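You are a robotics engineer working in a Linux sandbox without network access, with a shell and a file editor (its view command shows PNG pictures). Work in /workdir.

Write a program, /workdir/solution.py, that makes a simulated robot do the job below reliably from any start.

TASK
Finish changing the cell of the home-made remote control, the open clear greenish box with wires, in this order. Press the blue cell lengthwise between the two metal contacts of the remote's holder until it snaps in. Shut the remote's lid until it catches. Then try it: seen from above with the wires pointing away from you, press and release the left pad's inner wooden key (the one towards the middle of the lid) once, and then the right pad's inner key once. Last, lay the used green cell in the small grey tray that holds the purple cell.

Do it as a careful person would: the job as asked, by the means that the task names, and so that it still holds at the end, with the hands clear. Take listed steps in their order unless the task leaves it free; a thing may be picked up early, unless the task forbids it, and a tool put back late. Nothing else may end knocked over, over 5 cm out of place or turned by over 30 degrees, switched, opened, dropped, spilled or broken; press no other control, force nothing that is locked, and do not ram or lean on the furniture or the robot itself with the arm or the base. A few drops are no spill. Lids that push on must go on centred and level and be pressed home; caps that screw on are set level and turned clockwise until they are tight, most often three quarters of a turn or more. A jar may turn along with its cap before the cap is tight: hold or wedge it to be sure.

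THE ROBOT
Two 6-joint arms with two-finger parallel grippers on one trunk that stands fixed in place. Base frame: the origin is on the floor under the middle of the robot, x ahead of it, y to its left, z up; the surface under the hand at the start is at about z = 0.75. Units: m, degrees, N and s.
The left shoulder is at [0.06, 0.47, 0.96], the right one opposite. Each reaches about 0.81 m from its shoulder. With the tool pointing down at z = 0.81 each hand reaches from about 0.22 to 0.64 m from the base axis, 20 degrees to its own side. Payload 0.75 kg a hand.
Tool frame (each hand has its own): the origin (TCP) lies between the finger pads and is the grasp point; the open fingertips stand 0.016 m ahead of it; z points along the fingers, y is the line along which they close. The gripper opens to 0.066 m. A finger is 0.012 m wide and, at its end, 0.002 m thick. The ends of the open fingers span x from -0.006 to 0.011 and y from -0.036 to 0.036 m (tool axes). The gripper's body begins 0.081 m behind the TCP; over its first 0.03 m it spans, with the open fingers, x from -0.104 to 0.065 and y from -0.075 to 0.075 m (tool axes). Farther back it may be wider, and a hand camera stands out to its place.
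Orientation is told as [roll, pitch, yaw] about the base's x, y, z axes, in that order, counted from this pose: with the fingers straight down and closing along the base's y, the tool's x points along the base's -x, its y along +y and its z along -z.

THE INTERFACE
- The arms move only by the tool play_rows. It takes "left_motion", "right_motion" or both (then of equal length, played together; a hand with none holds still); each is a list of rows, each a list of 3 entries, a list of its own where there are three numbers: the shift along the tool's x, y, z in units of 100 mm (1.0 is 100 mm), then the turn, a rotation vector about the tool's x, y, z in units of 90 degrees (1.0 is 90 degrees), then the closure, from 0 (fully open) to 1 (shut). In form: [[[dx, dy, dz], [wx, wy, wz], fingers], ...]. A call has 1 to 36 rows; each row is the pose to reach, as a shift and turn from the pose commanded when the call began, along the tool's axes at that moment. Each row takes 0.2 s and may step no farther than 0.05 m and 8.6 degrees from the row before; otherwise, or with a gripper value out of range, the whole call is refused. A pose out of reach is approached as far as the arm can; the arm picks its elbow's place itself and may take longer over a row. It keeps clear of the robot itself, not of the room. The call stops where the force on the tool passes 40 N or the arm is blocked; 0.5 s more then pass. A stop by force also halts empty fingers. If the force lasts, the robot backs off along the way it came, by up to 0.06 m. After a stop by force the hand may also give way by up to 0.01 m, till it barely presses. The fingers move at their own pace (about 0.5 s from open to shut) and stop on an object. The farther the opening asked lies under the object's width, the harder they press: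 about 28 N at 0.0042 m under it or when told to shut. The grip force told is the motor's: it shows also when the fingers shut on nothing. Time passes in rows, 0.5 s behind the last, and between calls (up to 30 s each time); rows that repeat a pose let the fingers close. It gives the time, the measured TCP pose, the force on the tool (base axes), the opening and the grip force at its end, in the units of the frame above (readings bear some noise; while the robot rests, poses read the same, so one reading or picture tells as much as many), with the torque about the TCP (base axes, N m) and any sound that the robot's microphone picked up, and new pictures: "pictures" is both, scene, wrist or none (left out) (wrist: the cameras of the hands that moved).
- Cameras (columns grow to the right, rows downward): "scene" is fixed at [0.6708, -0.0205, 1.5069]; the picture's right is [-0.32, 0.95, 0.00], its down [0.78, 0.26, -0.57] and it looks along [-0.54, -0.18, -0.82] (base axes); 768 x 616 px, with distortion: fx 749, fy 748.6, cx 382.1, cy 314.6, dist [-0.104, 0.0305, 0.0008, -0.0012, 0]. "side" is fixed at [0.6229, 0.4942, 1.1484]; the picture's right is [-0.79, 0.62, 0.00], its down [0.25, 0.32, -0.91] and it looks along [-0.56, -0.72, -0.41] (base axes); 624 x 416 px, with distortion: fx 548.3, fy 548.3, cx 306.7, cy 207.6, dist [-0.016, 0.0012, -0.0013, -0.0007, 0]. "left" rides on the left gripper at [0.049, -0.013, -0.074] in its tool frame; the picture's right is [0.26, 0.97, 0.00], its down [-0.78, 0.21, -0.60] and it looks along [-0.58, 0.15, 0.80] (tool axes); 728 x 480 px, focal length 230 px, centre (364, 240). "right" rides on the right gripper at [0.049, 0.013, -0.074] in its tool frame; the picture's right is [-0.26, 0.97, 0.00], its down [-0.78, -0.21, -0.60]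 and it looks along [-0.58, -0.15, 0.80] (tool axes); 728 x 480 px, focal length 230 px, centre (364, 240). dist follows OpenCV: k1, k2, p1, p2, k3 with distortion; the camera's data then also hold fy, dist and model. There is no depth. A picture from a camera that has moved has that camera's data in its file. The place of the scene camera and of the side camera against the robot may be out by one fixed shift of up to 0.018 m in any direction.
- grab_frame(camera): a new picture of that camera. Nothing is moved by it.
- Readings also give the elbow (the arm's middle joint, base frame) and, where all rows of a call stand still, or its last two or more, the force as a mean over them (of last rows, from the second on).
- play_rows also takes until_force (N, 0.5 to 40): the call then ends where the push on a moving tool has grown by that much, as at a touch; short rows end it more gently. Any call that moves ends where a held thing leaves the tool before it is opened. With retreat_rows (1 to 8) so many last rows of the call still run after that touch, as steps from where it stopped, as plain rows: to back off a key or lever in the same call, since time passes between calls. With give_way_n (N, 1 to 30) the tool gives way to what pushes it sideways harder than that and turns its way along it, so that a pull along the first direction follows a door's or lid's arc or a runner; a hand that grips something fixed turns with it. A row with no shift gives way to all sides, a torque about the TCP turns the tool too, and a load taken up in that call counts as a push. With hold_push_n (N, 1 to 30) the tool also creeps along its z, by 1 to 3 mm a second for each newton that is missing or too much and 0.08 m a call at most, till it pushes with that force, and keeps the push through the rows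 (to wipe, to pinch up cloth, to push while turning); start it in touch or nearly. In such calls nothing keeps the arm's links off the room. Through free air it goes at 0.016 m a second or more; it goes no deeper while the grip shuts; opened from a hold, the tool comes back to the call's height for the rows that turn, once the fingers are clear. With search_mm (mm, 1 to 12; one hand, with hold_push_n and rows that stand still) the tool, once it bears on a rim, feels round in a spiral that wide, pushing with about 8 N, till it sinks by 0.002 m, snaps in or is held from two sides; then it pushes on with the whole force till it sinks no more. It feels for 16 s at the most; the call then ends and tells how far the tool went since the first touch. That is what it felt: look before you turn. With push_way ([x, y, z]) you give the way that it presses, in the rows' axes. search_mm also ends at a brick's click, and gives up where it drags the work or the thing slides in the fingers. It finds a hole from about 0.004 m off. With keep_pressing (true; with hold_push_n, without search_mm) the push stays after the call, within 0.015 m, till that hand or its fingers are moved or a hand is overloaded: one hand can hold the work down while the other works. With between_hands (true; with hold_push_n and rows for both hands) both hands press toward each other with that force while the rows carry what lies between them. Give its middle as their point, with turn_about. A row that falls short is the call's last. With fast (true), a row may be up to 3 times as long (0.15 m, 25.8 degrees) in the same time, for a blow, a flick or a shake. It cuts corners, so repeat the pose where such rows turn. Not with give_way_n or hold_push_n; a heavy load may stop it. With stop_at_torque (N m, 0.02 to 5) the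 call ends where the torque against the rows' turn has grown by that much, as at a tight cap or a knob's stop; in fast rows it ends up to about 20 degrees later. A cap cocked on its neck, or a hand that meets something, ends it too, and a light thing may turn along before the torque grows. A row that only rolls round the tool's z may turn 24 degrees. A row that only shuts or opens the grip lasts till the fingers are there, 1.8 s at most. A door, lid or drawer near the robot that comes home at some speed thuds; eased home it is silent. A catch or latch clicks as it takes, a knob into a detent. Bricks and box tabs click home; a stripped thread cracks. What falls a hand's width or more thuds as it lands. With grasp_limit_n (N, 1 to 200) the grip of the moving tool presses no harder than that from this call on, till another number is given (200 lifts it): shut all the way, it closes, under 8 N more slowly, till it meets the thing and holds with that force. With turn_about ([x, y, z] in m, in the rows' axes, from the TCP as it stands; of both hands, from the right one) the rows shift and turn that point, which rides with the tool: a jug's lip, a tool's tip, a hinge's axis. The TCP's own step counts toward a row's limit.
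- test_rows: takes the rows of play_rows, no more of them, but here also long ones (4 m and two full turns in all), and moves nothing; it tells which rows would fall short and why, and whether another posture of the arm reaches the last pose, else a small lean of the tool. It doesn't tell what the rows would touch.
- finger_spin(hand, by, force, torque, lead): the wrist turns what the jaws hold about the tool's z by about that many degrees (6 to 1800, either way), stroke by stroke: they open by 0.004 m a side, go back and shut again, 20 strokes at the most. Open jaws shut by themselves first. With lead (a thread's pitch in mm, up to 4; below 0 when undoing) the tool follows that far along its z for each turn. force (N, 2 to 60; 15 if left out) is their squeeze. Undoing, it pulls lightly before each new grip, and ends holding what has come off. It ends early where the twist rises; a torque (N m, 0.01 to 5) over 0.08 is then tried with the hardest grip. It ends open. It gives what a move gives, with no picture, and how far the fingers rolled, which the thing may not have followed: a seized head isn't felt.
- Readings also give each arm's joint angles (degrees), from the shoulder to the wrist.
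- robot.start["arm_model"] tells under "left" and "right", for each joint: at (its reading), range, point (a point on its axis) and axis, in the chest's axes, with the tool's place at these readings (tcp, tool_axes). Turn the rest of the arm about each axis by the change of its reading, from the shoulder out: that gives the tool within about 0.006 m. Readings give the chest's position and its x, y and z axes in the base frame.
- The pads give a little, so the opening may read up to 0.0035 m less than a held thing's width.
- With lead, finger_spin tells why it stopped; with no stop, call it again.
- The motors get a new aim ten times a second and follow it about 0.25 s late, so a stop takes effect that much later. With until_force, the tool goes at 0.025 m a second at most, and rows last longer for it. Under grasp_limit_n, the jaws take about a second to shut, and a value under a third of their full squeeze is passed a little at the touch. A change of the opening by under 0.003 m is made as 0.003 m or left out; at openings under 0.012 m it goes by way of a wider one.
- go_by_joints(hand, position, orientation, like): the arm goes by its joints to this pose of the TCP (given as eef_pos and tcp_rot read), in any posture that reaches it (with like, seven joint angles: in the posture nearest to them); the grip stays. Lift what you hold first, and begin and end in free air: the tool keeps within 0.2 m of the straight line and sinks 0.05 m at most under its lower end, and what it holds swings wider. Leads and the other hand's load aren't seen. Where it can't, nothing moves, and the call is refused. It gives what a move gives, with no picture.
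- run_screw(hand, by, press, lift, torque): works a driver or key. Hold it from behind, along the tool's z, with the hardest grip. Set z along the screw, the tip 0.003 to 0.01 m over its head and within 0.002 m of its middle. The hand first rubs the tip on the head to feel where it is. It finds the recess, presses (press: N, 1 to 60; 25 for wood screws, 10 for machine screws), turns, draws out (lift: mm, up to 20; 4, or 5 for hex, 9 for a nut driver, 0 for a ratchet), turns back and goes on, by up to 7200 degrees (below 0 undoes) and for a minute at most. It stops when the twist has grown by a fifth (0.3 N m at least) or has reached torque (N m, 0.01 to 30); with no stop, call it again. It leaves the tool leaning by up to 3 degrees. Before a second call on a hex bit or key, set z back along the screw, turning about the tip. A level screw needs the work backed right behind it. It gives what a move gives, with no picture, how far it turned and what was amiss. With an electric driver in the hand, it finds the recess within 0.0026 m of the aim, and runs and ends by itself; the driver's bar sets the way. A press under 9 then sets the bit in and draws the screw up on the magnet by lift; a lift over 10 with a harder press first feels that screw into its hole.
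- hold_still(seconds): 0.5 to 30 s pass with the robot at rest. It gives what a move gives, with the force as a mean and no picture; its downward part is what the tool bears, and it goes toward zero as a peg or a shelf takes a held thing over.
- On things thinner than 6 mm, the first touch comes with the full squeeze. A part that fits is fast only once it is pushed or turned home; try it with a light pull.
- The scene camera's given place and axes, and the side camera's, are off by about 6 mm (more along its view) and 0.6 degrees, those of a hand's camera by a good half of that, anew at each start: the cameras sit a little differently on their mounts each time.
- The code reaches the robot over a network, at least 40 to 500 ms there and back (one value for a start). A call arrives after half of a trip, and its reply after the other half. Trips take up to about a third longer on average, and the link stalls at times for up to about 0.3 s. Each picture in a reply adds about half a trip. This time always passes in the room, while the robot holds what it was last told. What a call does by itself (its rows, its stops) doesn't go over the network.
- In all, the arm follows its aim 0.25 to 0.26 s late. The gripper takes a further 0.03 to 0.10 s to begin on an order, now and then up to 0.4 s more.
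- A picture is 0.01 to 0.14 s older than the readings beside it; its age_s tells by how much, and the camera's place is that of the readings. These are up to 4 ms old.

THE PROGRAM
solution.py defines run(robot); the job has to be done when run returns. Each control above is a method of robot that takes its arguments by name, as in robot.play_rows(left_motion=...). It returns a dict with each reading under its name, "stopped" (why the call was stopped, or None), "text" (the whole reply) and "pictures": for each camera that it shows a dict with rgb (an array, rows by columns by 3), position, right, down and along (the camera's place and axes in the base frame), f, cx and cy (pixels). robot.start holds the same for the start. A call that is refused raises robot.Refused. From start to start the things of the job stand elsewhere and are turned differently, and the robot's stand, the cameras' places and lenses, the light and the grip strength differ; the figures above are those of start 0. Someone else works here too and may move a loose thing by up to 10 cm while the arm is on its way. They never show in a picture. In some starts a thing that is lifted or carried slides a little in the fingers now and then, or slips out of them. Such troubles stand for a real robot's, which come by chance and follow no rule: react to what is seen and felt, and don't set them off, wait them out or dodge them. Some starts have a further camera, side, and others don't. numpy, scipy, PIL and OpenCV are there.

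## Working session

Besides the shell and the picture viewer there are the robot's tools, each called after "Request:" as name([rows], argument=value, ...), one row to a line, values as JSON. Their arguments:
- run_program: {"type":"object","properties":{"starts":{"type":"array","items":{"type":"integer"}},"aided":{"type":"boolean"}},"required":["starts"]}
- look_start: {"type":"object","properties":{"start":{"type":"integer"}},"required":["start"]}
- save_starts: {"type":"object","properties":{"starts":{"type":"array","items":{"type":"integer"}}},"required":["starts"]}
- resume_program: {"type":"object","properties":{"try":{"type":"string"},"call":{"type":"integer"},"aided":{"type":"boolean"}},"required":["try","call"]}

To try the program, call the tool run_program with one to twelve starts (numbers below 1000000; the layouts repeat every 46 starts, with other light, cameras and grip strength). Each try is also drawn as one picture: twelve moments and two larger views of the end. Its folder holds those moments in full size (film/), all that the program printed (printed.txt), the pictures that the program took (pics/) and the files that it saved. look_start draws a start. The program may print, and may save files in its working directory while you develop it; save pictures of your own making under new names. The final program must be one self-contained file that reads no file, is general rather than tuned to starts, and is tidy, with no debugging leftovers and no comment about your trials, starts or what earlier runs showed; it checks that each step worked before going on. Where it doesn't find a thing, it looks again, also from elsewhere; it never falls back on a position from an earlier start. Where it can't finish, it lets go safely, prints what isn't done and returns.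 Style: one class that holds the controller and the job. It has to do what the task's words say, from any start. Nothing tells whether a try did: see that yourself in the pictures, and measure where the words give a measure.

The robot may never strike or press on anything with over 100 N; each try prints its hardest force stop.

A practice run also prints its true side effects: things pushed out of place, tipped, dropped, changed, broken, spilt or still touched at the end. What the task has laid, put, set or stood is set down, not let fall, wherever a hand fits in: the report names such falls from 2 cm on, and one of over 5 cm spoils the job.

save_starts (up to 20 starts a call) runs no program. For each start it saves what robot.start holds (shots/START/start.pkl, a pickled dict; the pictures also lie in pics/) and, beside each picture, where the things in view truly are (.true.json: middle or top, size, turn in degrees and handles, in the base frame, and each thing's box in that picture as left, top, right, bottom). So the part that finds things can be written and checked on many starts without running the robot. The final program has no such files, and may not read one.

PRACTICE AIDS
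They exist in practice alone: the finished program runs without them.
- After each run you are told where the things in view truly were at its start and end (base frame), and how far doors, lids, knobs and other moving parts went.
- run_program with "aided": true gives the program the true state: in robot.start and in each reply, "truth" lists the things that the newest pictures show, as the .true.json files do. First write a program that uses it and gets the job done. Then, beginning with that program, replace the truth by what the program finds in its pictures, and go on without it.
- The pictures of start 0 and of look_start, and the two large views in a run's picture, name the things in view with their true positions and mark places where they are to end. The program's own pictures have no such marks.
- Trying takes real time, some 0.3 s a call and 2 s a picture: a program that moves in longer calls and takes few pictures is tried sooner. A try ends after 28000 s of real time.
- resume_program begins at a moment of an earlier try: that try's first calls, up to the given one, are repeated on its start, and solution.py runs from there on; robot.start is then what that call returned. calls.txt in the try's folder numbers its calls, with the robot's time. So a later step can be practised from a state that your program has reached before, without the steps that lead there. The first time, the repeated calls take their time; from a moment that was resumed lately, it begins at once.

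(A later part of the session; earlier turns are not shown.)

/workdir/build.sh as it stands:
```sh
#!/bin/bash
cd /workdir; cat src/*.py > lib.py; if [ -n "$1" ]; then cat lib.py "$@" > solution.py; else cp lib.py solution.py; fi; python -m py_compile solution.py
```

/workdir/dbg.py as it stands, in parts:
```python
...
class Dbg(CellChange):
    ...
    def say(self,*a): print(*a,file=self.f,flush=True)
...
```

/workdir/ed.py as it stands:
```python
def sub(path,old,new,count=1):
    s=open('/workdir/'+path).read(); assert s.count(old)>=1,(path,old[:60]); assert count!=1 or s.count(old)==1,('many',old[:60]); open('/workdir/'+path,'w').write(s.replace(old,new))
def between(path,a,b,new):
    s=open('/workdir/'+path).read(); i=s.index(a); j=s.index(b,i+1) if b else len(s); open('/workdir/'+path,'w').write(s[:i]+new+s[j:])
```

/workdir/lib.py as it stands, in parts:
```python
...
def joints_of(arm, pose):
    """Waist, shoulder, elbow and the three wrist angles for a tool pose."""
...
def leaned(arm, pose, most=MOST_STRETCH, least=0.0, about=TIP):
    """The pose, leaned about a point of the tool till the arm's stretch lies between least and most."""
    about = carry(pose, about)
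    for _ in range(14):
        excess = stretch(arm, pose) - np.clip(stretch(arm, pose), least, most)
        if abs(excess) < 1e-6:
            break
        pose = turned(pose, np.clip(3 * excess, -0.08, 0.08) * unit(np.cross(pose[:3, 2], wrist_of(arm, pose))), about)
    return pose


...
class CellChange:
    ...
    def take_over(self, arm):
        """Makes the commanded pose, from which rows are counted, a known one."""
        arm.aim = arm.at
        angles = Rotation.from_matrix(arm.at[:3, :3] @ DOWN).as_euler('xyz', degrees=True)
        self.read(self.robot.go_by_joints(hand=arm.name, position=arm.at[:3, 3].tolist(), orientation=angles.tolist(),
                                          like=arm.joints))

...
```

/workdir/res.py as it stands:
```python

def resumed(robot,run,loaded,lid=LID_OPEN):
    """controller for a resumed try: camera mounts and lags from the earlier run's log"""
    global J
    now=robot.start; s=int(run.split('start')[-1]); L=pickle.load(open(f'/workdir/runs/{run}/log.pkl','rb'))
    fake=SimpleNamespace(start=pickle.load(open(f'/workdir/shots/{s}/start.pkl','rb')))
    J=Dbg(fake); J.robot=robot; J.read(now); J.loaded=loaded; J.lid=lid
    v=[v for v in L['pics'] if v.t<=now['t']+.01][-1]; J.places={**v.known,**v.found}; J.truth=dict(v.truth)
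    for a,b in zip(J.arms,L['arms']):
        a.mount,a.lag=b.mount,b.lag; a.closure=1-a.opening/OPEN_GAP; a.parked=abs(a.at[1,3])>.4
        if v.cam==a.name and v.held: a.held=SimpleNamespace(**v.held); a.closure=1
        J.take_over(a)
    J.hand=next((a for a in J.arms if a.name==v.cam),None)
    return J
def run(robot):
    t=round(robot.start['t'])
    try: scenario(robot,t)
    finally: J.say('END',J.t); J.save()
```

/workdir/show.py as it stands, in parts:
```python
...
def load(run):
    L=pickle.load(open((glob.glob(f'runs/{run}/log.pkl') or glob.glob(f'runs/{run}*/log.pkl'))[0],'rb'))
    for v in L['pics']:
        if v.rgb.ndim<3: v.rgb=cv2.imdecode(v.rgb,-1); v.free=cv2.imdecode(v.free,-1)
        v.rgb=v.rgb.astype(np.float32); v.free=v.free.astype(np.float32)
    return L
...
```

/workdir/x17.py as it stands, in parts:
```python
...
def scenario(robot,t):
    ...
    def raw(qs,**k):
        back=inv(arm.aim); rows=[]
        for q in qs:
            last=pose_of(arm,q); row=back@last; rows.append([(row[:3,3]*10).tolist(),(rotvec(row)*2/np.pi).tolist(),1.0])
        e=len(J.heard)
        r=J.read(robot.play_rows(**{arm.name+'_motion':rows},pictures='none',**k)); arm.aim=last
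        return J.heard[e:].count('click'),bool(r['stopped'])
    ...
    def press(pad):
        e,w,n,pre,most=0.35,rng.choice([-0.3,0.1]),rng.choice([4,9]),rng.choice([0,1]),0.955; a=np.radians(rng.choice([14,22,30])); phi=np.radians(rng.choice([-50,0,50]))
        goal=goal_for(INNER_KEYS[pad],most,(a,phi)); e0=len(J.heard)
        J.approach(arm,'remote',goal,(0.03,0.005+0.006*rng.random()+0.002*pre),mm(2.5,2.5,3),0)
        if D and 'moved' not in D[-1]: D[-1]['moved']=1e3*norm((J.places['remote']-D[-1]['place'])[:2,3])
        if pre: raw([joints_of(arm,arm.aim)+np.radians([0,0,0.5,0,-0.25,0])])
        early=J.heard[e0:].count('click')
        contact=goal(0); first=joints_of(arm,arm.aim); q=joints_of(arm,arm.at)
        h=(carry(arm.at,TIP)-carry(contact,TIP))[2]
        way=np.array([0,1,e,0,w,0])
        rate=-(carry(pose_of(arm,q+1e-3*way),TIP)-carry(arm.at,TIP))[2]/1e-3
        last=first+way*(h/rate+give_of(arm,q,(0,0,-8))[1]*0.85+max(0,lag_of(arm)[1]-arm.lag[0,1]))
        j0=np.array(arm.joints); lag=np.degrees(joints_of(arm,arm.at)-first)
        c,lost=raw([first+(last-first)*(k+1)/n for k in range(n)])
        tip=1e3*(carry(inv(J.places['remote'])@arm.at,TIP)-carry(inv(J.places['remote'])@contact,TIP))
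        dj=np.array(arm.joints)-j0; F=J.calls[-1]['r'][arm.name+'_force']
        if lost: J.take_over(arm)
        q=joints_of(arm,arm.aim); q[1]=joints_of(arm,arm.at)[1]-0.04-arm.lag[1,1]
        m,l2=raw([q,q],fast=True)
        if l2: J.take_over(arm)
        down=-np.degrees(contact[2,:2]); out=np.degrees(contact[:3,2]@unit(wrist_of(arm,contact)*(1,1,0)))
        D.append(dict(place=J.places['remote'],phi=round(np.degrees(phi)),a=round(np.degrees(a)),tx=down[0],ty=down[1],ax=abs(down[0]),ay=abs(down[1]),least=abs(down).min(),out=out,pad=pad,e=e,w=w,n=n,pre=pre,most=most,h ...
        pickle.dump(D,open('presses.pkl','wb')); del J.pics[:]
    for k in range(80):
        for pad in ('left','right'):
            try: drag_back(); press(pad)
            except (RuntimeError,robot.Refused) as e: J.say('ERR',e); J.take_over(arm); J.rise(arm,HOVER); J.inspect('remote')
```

Request:
resume_program(try="028_start8", call=187, aided=true)

```text
start 8: the program ran to its end; ended at 2129 s after 1317 calls; force stops 0; side effects: none; picture: runs/042_start8/film.png
truly, at the start (base frame, m): remote control middle [0.373, -0.103, 0.76], turned -18.0 degrees; remote control lid middle [0.354, -0.161, 0.792], turned to 120.2 degrees (shut 0.0, open 125.0); left pad inner key middle [0.334, -0.163, 0.795], slid to -0.0 (shut 0.0, open 0.002); right pad inner key middle [0.373, -0.176, 0.797], slid to -0.0 (shut 0.0, open 0.002); lithium cell middle [0.28, -0.049, 0.757], turned -52.0 degrees; cell tray top [0.34, 0.05, 0.753], turned -90.0 degrees; right pad forward key middle [0.383, -0.187, 0.809], slid to -0.0 (shut 0.0, open 0.002); spare motor middle [0.385, -0.46, 0.758], turned -30.0 degrees; right pad outer key middle [0.396, -0.184, 0.796],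 slid to -0.0 (shut 0.0, open 0.002); lithium cell middle [0.364, 0.05, 0.761], turned -89.0 degrees; left pad forward key middle [0.319, -0.166, 0.808], slid to -0.0 (shut 0.0, open 0.002); cell tray middle [0.34, 0.05, 0.757], turned -90.0 degrees; right pad reverse key middle [0.386, -0.174, 0.785], slid to -0.0 (shut 0.0, open 0.002); solder coil middle [0.44, -0.49, 0.754], turned -90.0 degrees; lithium cell middle [0.3, -0.22, 0.757], turned -90.0 degrees; far small motor middle [0.414, -0.02, 0.758], turned 160.0 degrees
truly, at the end (base frame, m): remote control middle [0.37, -0.077, 0.76], turned -32.0 degrees; remote control lid middle [0.369, -0.078, 0.77], turned to -0.0 degrees (shut 0.0, open 125.0); left pad inner key middle [0.357, -0.063, 0.775], slid to -0.0 (shut 0.0, open 0.002); right pad inner key middle [0.393, -0.083, 0.775], slid to -0.0 (shut 0.0, open 0.002); lithium cell middle [0.28, -0.049, 0.757], turned -52.0 degrees; cell tray top [0.339, 0.05, 0.753], turned -91.0 degrees; right pad forward key middle [0.411, -0.078, 0.775], slid to -0.0 (shut 0.0, open 0.002); right pad reverse key middle [0.395, -0.101, 0.775], slid to -0.0 (shut 0.0, open 0.002); right pad outer key middle [0.413, -0.097, 0.775], slid to -0.0 (shut 0.0, open 0.002); lithium cell middle [0.359, -0.096, 0.759], turned -31.0 degrees; left pad forward key middle [0.354, -0.044, 0.775], slid to -0.0 (shut 0.0, open 0.002); left pad reverse key middle [0.339, -0.066, 0.775], slid to -0.0 (shut 0.0, open 0.002); near small motor flag middle [0.456, -0.086, 0.758], turned to 3363297.0 degrees (shut 0.0, open 360.0); near small motor middle [0.459, -0.082, 0.758], turned 148.0 degrees; left pad outer key middle [0.335, -0.047, 0.775], slid to -0.0 (shut 0.0, open 0.002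); near gear motor flag middle [0.471, -0.111, 0.755], turned to 0.0 degrees (shut 0.0, open 360.0)
truly, parts that move: remote control lid turns from 0 (shut) to 125 (open) degrees: 120.2 at the start, -0 to 120.2 on the way, -0 at the end; left pad inner key slides from 0 (shut) to 2 (open) mm: -0 at the start, -0 to 1.5 on the way, -0 at the end; right pad inner key slides from 0 (shut) to 2 (open) mm: -0 at the start, -0 to 1.5 on the way, -0 at the end; right pad forward key slides from 0 (shut) to 2 (open) mm: -0 at the start, -0 to -0 on the way, -0 at the end; right pad outer key slides from 0 (shut) to 2 (open) mm: -0 at the start, -0 to -0 on the way, -0 at the end; left pad forward key slides from 0 (shut) to 2 (open) mm: -0 at the start, -0 to -0 on the way, -0 at the end; right pad reverse key slides from 0 (shut) to 2 (open) mm: -0 at the start, -0 to -0 on the way, -0 at the end; left pad reverse key slides from 0 (shut) to 2 (open) mm: -0 at the start, -0 to -0 on the way, -0 at the end
```

Request:
resume_program(try="028_start32", call=107, aided=true)

```text
start 32: the program ran to its end; ended at 1465 s after 1307 calls; force stops 0; side effects: none; picture: runs/043_start32/film.png
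truly, at the start (base frame, m): remote control middle [0.435, -0.034, 0.76], turned -126.0 degrees; remote control lid middle [0.386, 0.003, 0.792], turned to 120.2 degrees (shut 0.0, open 125.0); left pad inner key middle [0.39, 0.021, 0.795], slid to -0.0 (shut 0.0, open 0.002); right pad inner key middle [0.366, -0.011, 0.797], slid to -0.0 (shut 0.0, open 0.002); lithium cell middle [0.29, 0.106, 0.757], turned -118.0 degrees; cell tray top [0.39, 0.15, 0.753], turned -90.0 degrees; near gear motor flag middle [0.398, -0.128, 0.755], turned to 0.0 degrees (shut 0.0, open 360.0); lithium cell middle [0.35, -0.12, 0.757], turned -90.0 degrees; lithium cell middle [0.414, 0.15, 0.761], turned -89.0 degrees; near gear motor middle [0.42, -0.135, 0.755], turned 75.0 degrees; left pad forward key middle [0.392, 0.036, 0.808], slid to -0.0 (shut 0.0, open 0.002); cell tray middle [0.39, 0.15, 0.757], turned -90.0 degrees; near small motor middle [0.428, -0.116, 0.758], turned 57.0 degrees; near small motor flag middle [0.424, -0.113, 0.758], turned to 0.0 degrees (shut 0.0, open 360.0); left pad outer key middle [0.406, 0.044, 0.797], slid to -0.0 (shut 0.0, open 0.002); right pad outer key middle [0.351, -0.031, 0.796], slid to -0.0 (shut 0.0, open 0.002)
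truly, at the end (base frame, m): remote control middle [0.445, -0.037, 0.76], turned -122.0 degrees; remote control lid middle [0.444, -0.035, 0.77], turned to -0.0 degrees (shut 0.0, open 125.0); left pad inner key middle [0.459, -0.024, 0.775], slid to -0.0 (shut 0.0, open 0.002); right pad inner key middle [0.439, -0.059, 0.775], slid to -0.0 (shut 0.0, open 0.002); lithium cell middle [0.29, 0.106, 0.757], turned -118.0 degrees; cell tray top [0.39, 0.15, 0.753], turned -90.0 degrees; right pad reverse key middle [0.421, -0.062, 0.775], slid to -0.0 (shut 0.0, open 0.002); right pad forward key middle [0.444, -0.077, 0.775], slid to -0.0 (shut 0.0, open 0.002); right pad outer key middle [0.425, -0.08, 0.775], slid to -0.0 (shut 0.0, open 0.002); left pad forward key middle [0.479, -0.02, 0.775], slid to -0.0 (shut 0.0, open 0.002); left pad reverse key middle [0.456, -0.006, 0.775], slid to -0.0 (shut 0.0, open 0.002); lithium cell middle [0.427, -0.025, 0.759], turned -123.0 degrees; left pad outer key middle [0.476, -0.001, 0.775], slid to -0.0 (shut 0.0, open 0.002); near small motor middle [0.428, -0.116, 0.758], turned 57.0 degrees; far gear motor flag middle [0.485, -0.107, 0.755], turned to -0.0 degrees (shut 0.0, open 360.0); far gear motor middle [0.507, -0.106, 0.755], turned 91.0 degrees
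truly, parts that move: remote control lid turns from 0 (shut) to 125 (open) degrees: 120.2 at the start, -0 to 120.2 on the way, -0 at the end; left pad inner key slides from 0 (shut) to 2 (open) mm: -0 at the start, -0 to 1.5 on the way, -0 at the end; right pad inner key slides from 0 (shut) to 2 (open) mm: -0 at the start, -0 to 1.5 on the way, -0 at the end; near gear motor flag turns from 0 (shut) to 360 (open) degrees: 0 at the start, 0 to 0 on the way, 0 at the end; left pad forward key slides from 0 (shut) to 2 (open) mm: -0 at the start, -0 to -0 on the way, -0 at the end; near small motor flag turns from 0 (shut) to 360 (open) degrees: 0 at the start, 0 to 2.80866e+06 on the way, 2.80866e+06 at the end; left pad outer key slides from 0 (shut) to 2 (open) mm: -0 at the start, -0 to -0 on the way, -0 at the end; right pad outer key slides from 0 (shut) to 2 (open) mm: -0 at the start, -0 to -0 on the way, -0 at the end
```

```bash
cd /workdir; grep -h "ERR" runs/04[23]_*/log.txt | cut -c1-160 | sort | uniq -c; python3 pa.py 042 043 | grep -v "^pre\|^most\|^t[xy]\|^a[xy]\|^least\|^out"; python3 - <<'E'
import pickle,glob,numpy as np,collections
D=[d for f in glob.glob('runs/04[23]*/presses.pkl') for d in pickle.load(open(f,'rb'))]
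for d in D:
    if d['c']>2 or d['m']: print(d['pad'],d['c'],d['m'],'e',d['e'],'w',d['w'],'n',d['n'],d['a'],d['phi'],'h %.1f'%d['h'],np.round(d['tip'],1),np.round(d['lag'][[1,2,4]],1),round(d.get('moved',0),1))
E
```

```text
320 early 0 lost 0 none 0 release 0
phi -25: 33/167 25: 34/153
a 15: 36/160 24: 31/160
pad left: 37/160 right: 30/160
e 0.1: 30/176 0.45: 37/144
w -1.05: 27/106 -0.75: 18/98 -0.45: 22/116
n 2: 21/92 3: 27/123 5: 19/105
h [2.95) 15/80 [6.22) 20/80 [7.81) 19/80 [9.29) 13/80
total [1.29) 16/80 [1.59) 17/80 [1.74) 21/80 [1.89) 13/80
stretch [0.71) 11/80 [0.76) 17/80 [0.79) 17/80 [0.86) 22/80
lean [13.36) 19/80 [14.81) 17/80 [18.80) 13/80 [23.86) 18/80
moved [0.00) 10/80 [1.94) 20/80 [2.97) 18/80 [4.40) 19/80
run 042: 28/160 043: 39/160
speed [13.07) 13/64 [18.07) 11/64 [25.30) 14/64 [31.04) 16/64 [39.81) 13/64
dsh [0.50) 13/74 [0.80) 17/62 [1.00) 22/90 [1.20) 15/94
del [-0.80) 10/46 [-0.20) 20/97 [-0.10) 19/88 [0.00) 18/89
dwr [-2.60) 17/69 [-1.60) 17/88 [-1.20) 14/76 [-0.80) 19/87
lagsh [-0.17) 16/80 [0.21) 14/80 [0.33) 17/80 [0.43) 20/80
lagel [0.13) 18/80 [0.61) 15/80 [0.74) 16/80 [0.88) 18/80
lagwr [-0.69) 18/80 [-0.09) 16/80 [0.09) 21/80 [0.24) 12/80
tip0 [-5.58) 20/80 [-2.13) 12/80 [-0.54) 13/80 [0.91) 22/80
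tip1 [-4.79) 21/80 [-0.69) 18/80 [0.23) 10/80 [1.73) 18/80
tip2 [-0.86) 20/80 [0.05) 15/80 [0.29) 14/80 [0.58) 18/80
Fz [8.40) 14/76 [10.30) 14/79 [11.00) 19/81 [11.80) 20/84
left 4 0 e 0.1 w -1.05 n 3 15 -25 h 9.2 [1.8 4.9 0.1] [ 0.4  0.6 -0. ] 3.8
right 4 0 e 0.45 w -0.45 n 3 24 -25 h 8.3 [-0.1  0.2 -0.2] [0.4 0.7 0.2] 15.5
left 4 0 e 0.45 w -1.05 n 5 15 25 h 7.0 [-1.1  4.2 -0. ] [0.4 0.5 0.1] 3.3
left 4 0 e 0.1 w -0.45 n 3 24 25 h 9.0 [-1.6  0.2 -0.1] [0.3 0.7 0.2] 4.9
left 4 0 e 0.45 w -0.75 n 2 15 -25 h 5.5 [2.3 0.6 0.3] [0.3 0.7 0.1] 2.1
right 4 0 e 0.1 w -1.05 n 5 15 25 h 7.9 [ 2.3  5.1 -0.5] [0.7 0.2 0.2] 5.0
left 4 0 e 0.45 w -0.45 n 3 15 -25 h 6.7 [1.6 0.3 0.3] [0.3 0.7 0.3] 18.6
left 4 0 e 0.1 w -1.05 n 3 15 25 h 9.9 [1.2 4.4 0.2] [0.3 0.7 0.2] 3.0
right 4 0 e 0.1 w -0.45 n 2 24 25 h 11.2 [-0.6 -1.6 -0.6] [-0.   1.1 -0.1] 5.8
left 4 0 e 0.45 w -1.05 n 2 15 25 h 7.2 [2.2 2.1 0.2] [ 0.3  0.8 -0.2] 4.0
right 4 0 e 0.45 w -0.45 n 5 15 -25 h 10.1 [-0.4 -3.   0. ] [ 0.1  0.9 -0.1] 1.9
right 4 0 e 0.45 w -0.75 n 3 15 25 h 6.0 [ 2.5  2.9 -0.1] [0.5 0.5 0.4] 5.3
left 4 0 e 0.1 w -0.75 n 3 24 -25 h 6.1 [0.9 2.3 0.4] [0.3 0.5 0.1] 1.5
left 4 0 e 0.1 w -1.05 n 5 24 25 h 7.4 [-0.2  1.9  0.1] [0.1 1.1 0.1] 3.6
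right 4 0 e 0.45 w -0.45 n 2 24 -25 h 6.9 [ 0.6 -0.4  0. ] [0.1 0.9 0. ] 2.9
left 4 0 e 0.1 w -0.45 n 3 24 25 h 7.5 [ 2.7 -0.2 -0.6] [0.1 1.  0.1] 3.8
left 4 0 e 0.45 w -1.05 n 3 15 25 h 11.5 [ 1.1  3.3 -0.1] [0.2 0.7 0.3] 2.9
left 4 0 e 0.45 w -0.45 n 2 15 -25 h 7.3 [ 0.  -0.5  0.2] [ 0.2  0.8 -0.2] 4.0
right 4 0 e 0.45 w -1.05 n 2 15 25 h 10.3 [ 1.1  1.9 -0.1] [ 0.1  1.  -0. ] 5.6
right 4 0 e 0.45 w -1.05 n 3 24 25 h 7.1 [ 1.7  2.8 -0.4] [0.4 0.4 0.2] 1.9
left 4 0 e 0.45 w -1.05 n 5 15 25 h 10.6 [1.7 2.8 0.1] [0.2 0.7 0.3] 2.6
left 4 0 e 0.45 w -0.45 n 3 15 -25 h 6.5 [ 2.5 -1.3  0.3] [0.1 0.8 0.2] 1.1
right 4 0 e 0.45 w -0.75 n 2 24 -25 h 10.4 [ 1.1 -0.1 -0.1] [-0.1  0.8  0.1] 16.6
right 4 0 e 0.45 w -1.05 n 2 15 25 h 7.6 [ 4.   0.5 -0.5] [0.3 0.9 0.2] 6.0
left 4 0 e 0.1 w -1.05 n 5 15 -25 h 5.3 [2.  4.8 0.4] [0.3 0.5 0.7] 2.8
right 4 0 e 0.1 w -0.75 n 2 15 25 h 5.7 [ 2.3  1.6 -0.5] [0.1 1.  0.3] 3.4
left 4 0 e 0.45 w -0.45 n 2 15 25 h 9.0 [ 1.8 -2.1 -0.3] [-0.2  1.1  0.3] 2.3
right 4 0 e 0.1 w -1.05 n 5 15 -25 h 7.8 [3.2 3.7 0.2] [0.4 0.6 0.6] 16.4
left 4 0 e 0.1 w -0.75 n 3 24 25 h 6.8 [-2.7  0.9  1. ] [0.5 0.5 0.2] 3.2
left 4 0 e 0.1 w -0.45 n 3 15 -25 h 4.9 [-1.4 -1.9  0.2] [0.5 0.8 0. ] 2.1
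right 4 0 e 0.1 w -1.05 n 5 24 -25 h 7.9 [-4.4 -2.4  0.4] [0.4 0.8 0.2] 4.4
right 4 0 e 0.45 w -0.45 n 2 15 25 h 4.9 [ 0.  -3.1  0.8] [ 0.5  0.7 -0.2] 12.0
left 4 0 e 0.45 w -0.75 n 5 15 25 h 5.0 [-1.   0.4  0.6] [0.4 0.7 0.2] 3.0
left 4 0 e 0.45 w -1.05 n 2 24 -25 h 8.4 [-2.9 -2.2  0.5] [ 0.1  1.1 -0. ] 2.9
left 4 0 e 0.45 w -0.75 n 3 24 -25 h 9.6 [-2.2 -0.9  0.2] [0.4 0.6 0.1] 2.6
right 4 0 e 0.45 w -1.05 n 2 24 25 h 7.5 [-3.9  0.1  1. ] [0.5 0.6 0.1] 3.0
left 4 0 e 0.1 w -1.05 n 3 15 -25 h 6.0 [-5.2 -2.9  0.2] [ 0.4  0.8 -0. ] 5.5
right 4 0 e 0.1 w -0.45 n 3 24 25 h 6.2 [-0.4  0.1  0.6] [0.6 0.4 0.2] 14.2
left 4 0 e 0.45 w -1.05 n 3 15 -25 h 8.6 [-3.3 -0.6 -0.2] [0.5 0.4 0.2] 2.3
right 4 0 e 0.1 w -0.75 n 2 24 25 h 8.3 [-3.9  2.5  0.8] [0.4 0.6 0.3] 2.8
left 4 0 e 0.1 w -1.05 n 5 15 25 h 9.1 [-5.3 -1.5  0.6] [0.6 0.5 0.2] 4.8
left 4 0 e 0.1 w -1.05 n 5 24 25 h 8.2 [-5.2  2.1  1.2] [ 0.5  0.5 -0. ] 4.4
left 4 0 e 0.1 w -0.75 n 3 15 -25 h 8.5 [-2.3 -2.3  0. ] [ 0.5  0.6 -0.1] 3.4
left 4 0 e 0.1 w -0.45 n 3 15 -25 h 9.4 [-0.4 -0.5  0.2] [0.4 0.7 0.2] 2.7
right 4 0 e 0.45 w -0.75 n 3 15 -25 h 9.2 [ 0.5 -0.4 -0. ] [ 0.2  1.  -0.6] 1.3
left 4 0 e 0.1 w -0.75 n 3 15 25 h 7.5 [-3.5  1.7  0.8] [0.5 0.5 0.6] 1.8
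left 4 0 e 0.45 w -1.05 n 5 15 -25 h 5.0 [-2.6  0.   0.5] [ 0.2  1.2 -0.2] 3.5
right 4 0 e 0.45 w -1.05 n 2 24 -25 h 8.6 [-0.6 -4.8  0.4] [ 0.3  0.8 -0.3] 2.0
left 4 0 e 0.45 w -0.45 n 3 15 -25 h 7.0 [ 0.2 -1.1 -0.2] [ 0.1  1.2 -0.3] 1.4
left 4 0 e 0.1 w -0.75 n 5 24 25 h 6.0 [-1.9  0.   1.1] [0.4 0.9 0. ] 3.0
right 4 0 e 0.45 w -0.45 n 2 15 -25 h 8.5 [ 1.4 -0.3  0.3] [ 0.3  0.7 -0.2] 17.2
right 4 0 e 0.1 w -0.75 n 3 24 25 h 10.0 [-2.6  2.3  0.8] [ 0.3  0.8 -0.2] 2.9
right 4 0 e 0.45 w -0.75 n 5 24 -25 h 11.0 [-1.4 -4.2  0.3] [ 0.3  0.8 -0.1] 1.7
right 4 0 e 0.1 w -1.05 n 3 15 25 h 6.9 [-5.5  2.9  0.8] [0.5 0.6 0.1] 5.1
right 4 0 e 0.45 w -1.05 n 5 15 25 h 8.1 [-2.2 -0.1  1.1] [ 0.3  1.  -0.1] 3.0
right 4 0 e 0.1 w -1.05 n 3 24 25 h 6.8 [-3.5  1.2  0.8] [ 0.3  1.  -0.3] 4.4
left 4 0 e 0.45 w -0.45 n 5 24 25 h 9.1 [ 0.4 -0.7  1.2] [0.5 0.7 0.2] 15.3
right 4 0 e 0.45 w -0.75 n 5 24 -25 h 8.4 [-1.7 -2.   0.5] [ 0.4  0.7 -0. ] 1.4
right 4 0 e 0.45 w -0.45 n 2 24 -25 h 9.5 [1.6 0.4 0.2] [ 0.4  0.8 -0.6] 1.3
left 4 0 e 0.1 w -0.75 n 5 24 -25 h 5.3 [-3.8 -1.4  0.3] [0.6 0.3 0.1] 3.1
left 4 0 e 0.45 w -0.45 n 2 24 25 h 5.5 [-1.5 -0.   1.2] [0.6 0.6 0.1] 15.1
left 4 0 e 0.45 w -1.05 n 3 24 -25 h 7.3 [-2.5 -2.5  0.3] [0.4 0.7 0.2] 2.8
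left 4 0 e 0.45 w -0.45 n 2 24 -25 h 4.5 [-1.1 -1.2  0.5] [ 0.5  0.7 -0.1] 1.4
left 4 0 e 0.1 w -0.45 n 5 24 -25 h 5.5 [-0.2 -1.   0.5] [ 0.4  1.1 -0.4] 2.5
right 4 0 e 0.45 w -1.05 n 3 15 25 h 6.3 [-3.6  0.4  0.9] [0.5 0.8 0. ] 3.2
right 4 0 e 0.1 w -0.75 n 2 15 -25 h 8.2 [-1.7 -0.5  0.3] [ 0.1  1.2 -0.4] 2.8
right 4 0 e 0.1 w -0.45 n 2 24 25 h 9.5 [ 1.9 -1.9  0.7] [ 0.2  1.2 -0.7] 2.2
```

```bash
cd /workdir; python3 - <<'E'
from ed import *
import shutil; shutil.copy('x17.py','x19.py')
sub('x19.py',"e,w,n,pre,most=0.35,rng.choice([-0.3,0.1]),rng.choice([4,9]),rng.choice([0,1]),0.955; a=np.radians(rng.choice([14,22,30])); phi=np.radians(rng.choice([-50,0,50]))",
"e,w,n,pre,most=0.35,-0.3,4,1,0.955; a=np.radians([0,20][len(D)//2%2]); phi=0")
sub('x19.py',"        if lost: J.take_over(arm)\n","""        o=[]; W=np.eye(6)
        for name,dq,k in (('still',0*W[0],5),('waist',0.012*W[0],1),('back',-0.012*W[0],1),('wslow',0.012*W[0],8),('back',-0.012*W[0],8),('wrist',0.025*W[4],1),('back',-0.025*W[4],1),('more',0.012*W[1],2)):
            q0=joints_of(arm,arm.aim); cc,lost=raw([q0+dq*(i+1)/k for i in range(k)]); o.append(str(cc))
            if lost: break
        J.say('HOLD',round(np.degrees(a)),pad,c,' '.join(o))
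        if lost: J.take_over(arm)
""")
sub('x19.py',"range(80)","range(14)")
E
./build.sh dbg.py res.py x19.py
```

```text
(no output)
```

Request:
resume_program(try="028_start8", call=187, aided=true)

```text
start 8: the program ran to its end; ended at 987 s after 473 calls; force stops 0; side effects: none; picture: runs/044_start8/film.png
truly, at the start (base frame, m): remote control middle [0.373, -0.103, 0.76], turned -18.0 degrees; remote control lid middle [0.354, -0.161, 0.792], turned to 120.2 degrees (shut 0.0, open 125.0); left pad inner key middle [0.334, -0.163, 0.795], slid to -0.0 (shut 0.0, open 0.002); right pad inner key middle [0.373, -0.176, 0.797], slid to -0.0 (shut 0.0, open 0.002); lithium cell middle [0.28, -0.049, 0.757], turned -52.0 degrees; cell tray top [0.34, 0.05, 0.753], turned -90.0 degrees; right pad forward key middle [0.383, -0.187, 0.809], slid to -0.0 (shut 0.0, open 0.002); spare motor middle [0.385, -0.46, 0.758], turned -30.0 degrees; right pad outer key middle [0.396, -0.184, 0.796], slid to -0.0 (shut 0.0, open 0.002); lithium cell middle [0.364, 0.05, 0.761], turned -89.0 degrees; left pad forward key middle [0.319, -0.166, 0.808], slid to -0.0 (shut 0.0, open 0.002); cell tray middle [0.34, 0.05, 0.757], turned -90.0 degrees; right pad reverse key middle [0.386, -0.174, 0.785], slid to -0.0 (shut 0.0, open 0.002); solder coil middle [0.44, -0.49, 0.754], turned -90.0 degrees; lithium cell middle [0.3, -0.22, 0.757], turned -90.0 degrees; far small motor middle [0.414, -0.02, 0.758], turned 160.0 degrees
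truly, at the end (base frame, m): remote control middle [0.367, -0.077, 0.76], turned -25.0 degrees; remote control lid middle [0.366, -0.078, 0.77], turned to -0.0 degrees (shut 0.0, open 125.0); left pad inner key middle [0.352, -0.065, 0.775], slid to -0.0 (shut 0.0, open 0.002); right pad inner key middle [0.39, -0.08, 0.775], slid to -0.0 (shut 0.0, open 0.002); lithium cell middle [0.28, -0.049, 0.757], turned -52.0 degrees; cell tray top [0.34, 0.05, 0.753], turned -90.0 degrees; right pad reverse key middle [0.395, -0.098, 0.775], slid to -0.0 (shut 0.0, open 0.002); right pad forward key middle [0.407, -0.073, 0.775], slid to -0.0 (shut 0.0, open 0.002); right pad outer key middle [0.412, -0.091, 0.775], slid to -0.0 (shut 0.0, open 0.002); lithium cell middle [0.358, -0.097, 0.759], turned -24.0 degrees; left pad forward key middle [0.346, -0.046, 0.775], slid to -0.0 (shut 0.0, open 0.002); left pad reverse key middle [0.335, -0.07, 0.775], slid to -0.0 (shut 0.0, open 0.002); left pad outer key middle [0.328, -0.051, 0.775], slid to -0.0 (shut 0.0, open 0.002); near small motor flag middle [0.457, -0.085, 0.758], turned to 6466314.0 degrees (shut 0.0, open 360.0); near small motor middle [0.459, -0.081, 0.758], turned 150.0 degrees; near gear motor flag middle [0.471, -0.11, 0.755], turned to 0.0 degrees (shut 0.0, open 360.0)
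truly, parts that move: remote control lid turns from 0 (shut) to 125 (open) degrees: 120.2 at the start, -0 to 120.2 on the way, -0 at the end; left pad inner key slides from 0 (shut) to 2 (open) mm: -0 at the start, -0 to 1.5 on the way, -0 at the end; right pad inner key slides from 0 (shut) to 2 (open) mm: -0 at the start, -0 to 1.5 on the way, -0 at the end; right pad forward key slides from 0 (shut) to 2 (open) mm: -0 at the start, -0 to -0 on the way, -0 at the end; right pad outer key slides from 0 (shut) to 2 (open) mm: -0 at the start, -0 to -0 on the way, -0 at the end; left pad forward key slides from 0 (shut) to 2 (open) mm: -0 at the start, -0 to -0 on the way, -0 at the end; right pad reverse key slides from 0 (shut) to 2 (open) mm: -0 at the start, -0 to -0 on the way, -0 at the end; left pad reverse key slides from 0 (shut) to 2 (open) mm: -0 at the start, -0 to -0 on the way, -0 at the end
```

```bash
cd /workdir; grep -h "HOLD\|ERR" runs/044_*/log.txt | sort -s -k2,2n | cut -c6- | paste - - 
```

```text
0 left 2 0 0 0 0 0 0 0 0	0 right 2 0 0 0 0 0 0 0 0
0 left 2 0 0 0 0 0 0 0 0	0 right 2 0 0 0 0 0 0 0 0
0 left 2 0 0 0 0 0 0 0 0	0 right 2 0 0 0 0 0 0 0 0
0 left 4 0 0 0 0 0 0 0 0	0 right 2 0 0 0 0 0 0 0 0
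0 left 2 0 0 0 0 0 0 0 0	0 right 4 0 0 0 0 0 0 0 0
0 left 2 0 0 0 0 0 0 0 0	0 right 2 0 0 0 0 0 0 0 0
0 left 4 0 0 0 0 0 0 0 0	0 right 2 0 0 0 0 0 0 0 0
20 left 2 0 0 0 0 0 0 0 0	20 right 2 0 0 0 0 0 0 0 0
20 left 2 0 0 0 0 0 0 0 0	20 right 4 0 0 0 0 0 0 0 0
20 left 2 0 0 0 0 0 0 0 0	20 right 2 0 0 0 0 0 0 0 0
20 left 2 0 0 0 0 0 0 0 0	20 right 2 0 0 0 0 0 0 0 0
20 left 2 0 0 0 0 0 0 0 0	20 right 2 0 0 0 0 0 0 0 0
20 left 2 0 0 0 0 0 0 0 0	20 right 2 0 0 0 0 0 0 0 0
20 left 2 0 0 0 0 0 0 0 0	20 right 2 0 0 0 0 0 0 0 0
```

```bash
cd /workdir; cat src/38_models.py | sed -n 12,81p; sed -n 1,22p src/25_fingers.py; sed -n 257,275p src/60_job.py; grep -n "def turned" -A4 src/10_geometry.py
```

```text
    box_corners(-46, 46, -41, 41, 0, 14),
    parts_of([(-41.7, 41.7, -37.8, 37.8, 0, 2.6, TRAY_WALL, None), (-38, 38, -26.8, 26.8, 0, 2.9, TRAY_FLOOR, None)],
             [*[(2.7, TRAY_RIM, [(-37.2, y, 7.7), (37.2, y, 7.7)]) for y in (-11.3, 11.3)],
              (12.8, PURPLE, [(x - 22.8, 24.5, 11.2), (x + 21.7, 24.5, 11.2)])]),
    parts_of([], [(2.5, TRAY_RIM, rim_of(-40.5, 40.5, -35.6, 35.6, 13, 9.3)),
                  *[(1.9, PRINT, [(x - 14.6, y, 15.5), (x + 15.4, y, 15.5)]) for y in (22.7, 28)]])) for x in (0, -10, 10)]

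HINGE, SEAT, CATCH = mm(0, -37.7, 14), mm(0.2, -22.2, 9), mm(2, 26, 20)
INNER_KEYS = {'left': mm(-17.7, 5, 24.5), 'right': mm(21.2, 6.5, 24.5)}
LID_OPEN, LID_AJAR = np.radians(121), 1.0
LID_DEPTH, LID_THICKNESS, LID_SHADOW = mm(70.7, 6, 98)
TIP_FLOOR, LAID_HEIGHT, DIP = 0.0118, 0.0152, np.radians(13)

# The ridges that no lead may cross, the point from which a lead is drawn away, how far inside its crossings it is
# pinched (as a share of their distance), and the fingers' height and widest gap for that.
CLEARINGS = {
    'remote': SimpleNamespace(
        ridges=[mm((x, y, 14), (to_x, to_y, 14)) for x, y, to_x, to_y in (
            (-48.7, -34, -48.7, 30), (-46, 32, -8, 32), (10, 32, 45, 32), (47.3, 30, 47.3, -34))],
        source=mm(0, -15, 14), inward=0.3, height=0.0155, gap=0.062),
    'tray': SimpleNamespace(
        ridges=[mm((-27, y, 8), (27, y, 8)) for y in (-11.3, 11.3)], source=mm(0, 0, 8), inward=0, height=0.01, gap=0.025)}

# Where a cell is brought: its places, the heights above them at which the hand looks again, how far it keeps from the
# lid while it is high, how near it has to come, how low the fingers may go, and how far they open.
BERTHS = {
    'remote': SimpleNamespace(
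        places=[rigid(SEAT + mm(0, 0, 12))], lifts=mm(22, 12, 5, 0), lead=mm(0, 20, 0),
        tolerance=mm(2, 1.6, 1.4), floor=0.012, gap=0.019),
    'tray': SimpleNamespace(
        places=[rigid(mm(0, -0.5, 12), (0, 0, yaw)) for yaw in (0, np.pi)], lifts=mm(28, 14, 0), lead=0,
        tolerance=mm(5, 2.5, 3), floor=0, gap=0.019)}


def on_holder(cell):
    """Whether a cell (remote's frame) can be pressed home; with one end on top of a contact it would wedge."""
    return cell[0, 0] > 0.96 and abs(cell[2, 0]) < 0.15 and all(np.abs(cell[:3, 3] - SEAT) < mm(5, 4, 13))


def leads_over(view, place, ridges):
    """Points where a lead lies across these pale ridges of a thing; it shows as a dark or coloured gap in them."""
    gaps, lines = [], [np.linspace(a, b, int(norm(b - a) / 0.0005)) for a, b in ridges]
    for points in lines:
        across = np.outer(mm(-0.8, -0.4, 0, 0.4, 0.8), np.cross((0, 0, 1), unit(points[-1] - points[0])))
        pixels = project(view, carry(inv(view.pose) @ place, points[:, None] + across))
        pale = uniform_filter1d(sample(view.rgb[..., :2].min(2), pixels).max(1), 5)
        gaps.append(np.c_[points, pale][sample(view.free, pixels).min(1) > 0.99])
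    gaps = np.vstack(gaps)
    return gaps[gaps[:, 3] < 0.52 * np.median(gaps[:, 3]), :3]


def lid_pose(angle):
    """Takes points of the shut lid to where they are when it is open by angle."""
    return turned(np.eye(4), (angle, 0, 0), HINGE)


def lid_point(angle, radius, out):
    """A point between the two pads, so far from the hinge and so far out from the lid's underside."""
    return carry(lid_pose(angle), HINGE + (CATCH[0], radius, out))


def remote_model(lid):
    """The remote with its lid open by this angle; once that is nearly shut, the cell is in its holder."""
    hull, layers = box_corners(-51, 49.5, -40, 35, 0, 14), [BOX_PARTS]
    if lid < LID_AJAR:
        hull = np.vstack([hull, carry(lid_pose(lid), box_corners(-53, 53, -6, 28, 26, 27))])
        layers = [(*BOX_PARTS[:2], 0.6 * BOX_PARTS[2] + 0.4 * np.array(LID_HAZE)), CELL_PARTS]
    return model_of(hull, *layers, (carry(lid_pose(lid), LID_PARTS[0]), *LID_PARTS[1:]))


# ---------------------------------------------------------------- fingers (tool frame in mm, y counted from the opening)

TIP = mm(5, 0, 15.3)
FINGER_HULLS = (
    [(0, 0, 15.3), (10, 0, 15.3), (10, 2, 15.3), (0, 2, 15.3), (-25, 6, -53), (22, 5, -30), (19, 20, -26), (-14, 20, -26)],
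    [(x, y, z) for y in (5, 25.5) for x, z in ((22, -33), (28, -42), (31, -50), (30, -58), (26, -72), (-25, -55), (-25, -72))])
FINGER_EDGES = (((0, 0, 15.3), (-24.7, 6.8, -52.5), 1, np.linspace(0.04, 0.85, 16)),
                ((10, 0.85, 15.3), (17.5, 17.7, -22.5), -1, np.linspace(0.03, 0.42, 10)),
                ((10, 0.2, 15.3), (0, 0, 15.3), 1, np.linspace(0.25, 0.75, 4)))


def finger_points(points, opening, side):
    return (np.array(points) / 1000 + [0, opening / 2, 0]) * [1, side, 1]


def mask_out(view, pixels):
    outline = cv2.convexHull(np.rint(pixels).astype(np.int32))
    cv2.fillConvexPoly(view.free, outline, 0)
    cv2.polylines(view.free, [outline], True, 0, 5)


def mask_fingers(view, mount, opening):
    def handiest(self, name, points, across=(1, 0, 0)):
        """The arm that works most easily at these points of a thing, and the side for its camera: across or opposite."""
        def poses(side):
            return [self.places[name] @ tip_at(point, side) for point in points]

        def twist(side):
            rolls = [abs(joints_of(arm, leaned(arm, pose))[5]) for pose in poses(side)]
            return max(rolls) + 0.15 * norm(rotvec(inv(arm.at) @ poses(side)[0]))

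        arm = min(self.arms, key=lambda arm: 0.1 * arm.parked + max(
            stretch(arm, pose) + overreach(arm, pose) for pose in poses(across)))
        return arm, min(np.outer((1, -1), across), key=twist)

    def hover(self, arm, name, across):
        """Looks at a thing from above, with the camera on the side across."""
        point = (*(self.places[name][:2, 3] + 0.015 * across[:2]), TABLE + HOVER)
        self.travel(arm, reachable(arm, tip_at(point, across)), OPEN_GAP)
        return self.track(arm, name)

48:def turned(pose, turn, about):
49-    """The pose turned by a rotation vector about a point, both in the outer frame."""
50-    return rigid(about, turn) @ rigid(-np.asarray(about)) @ pose
51-
52-
```

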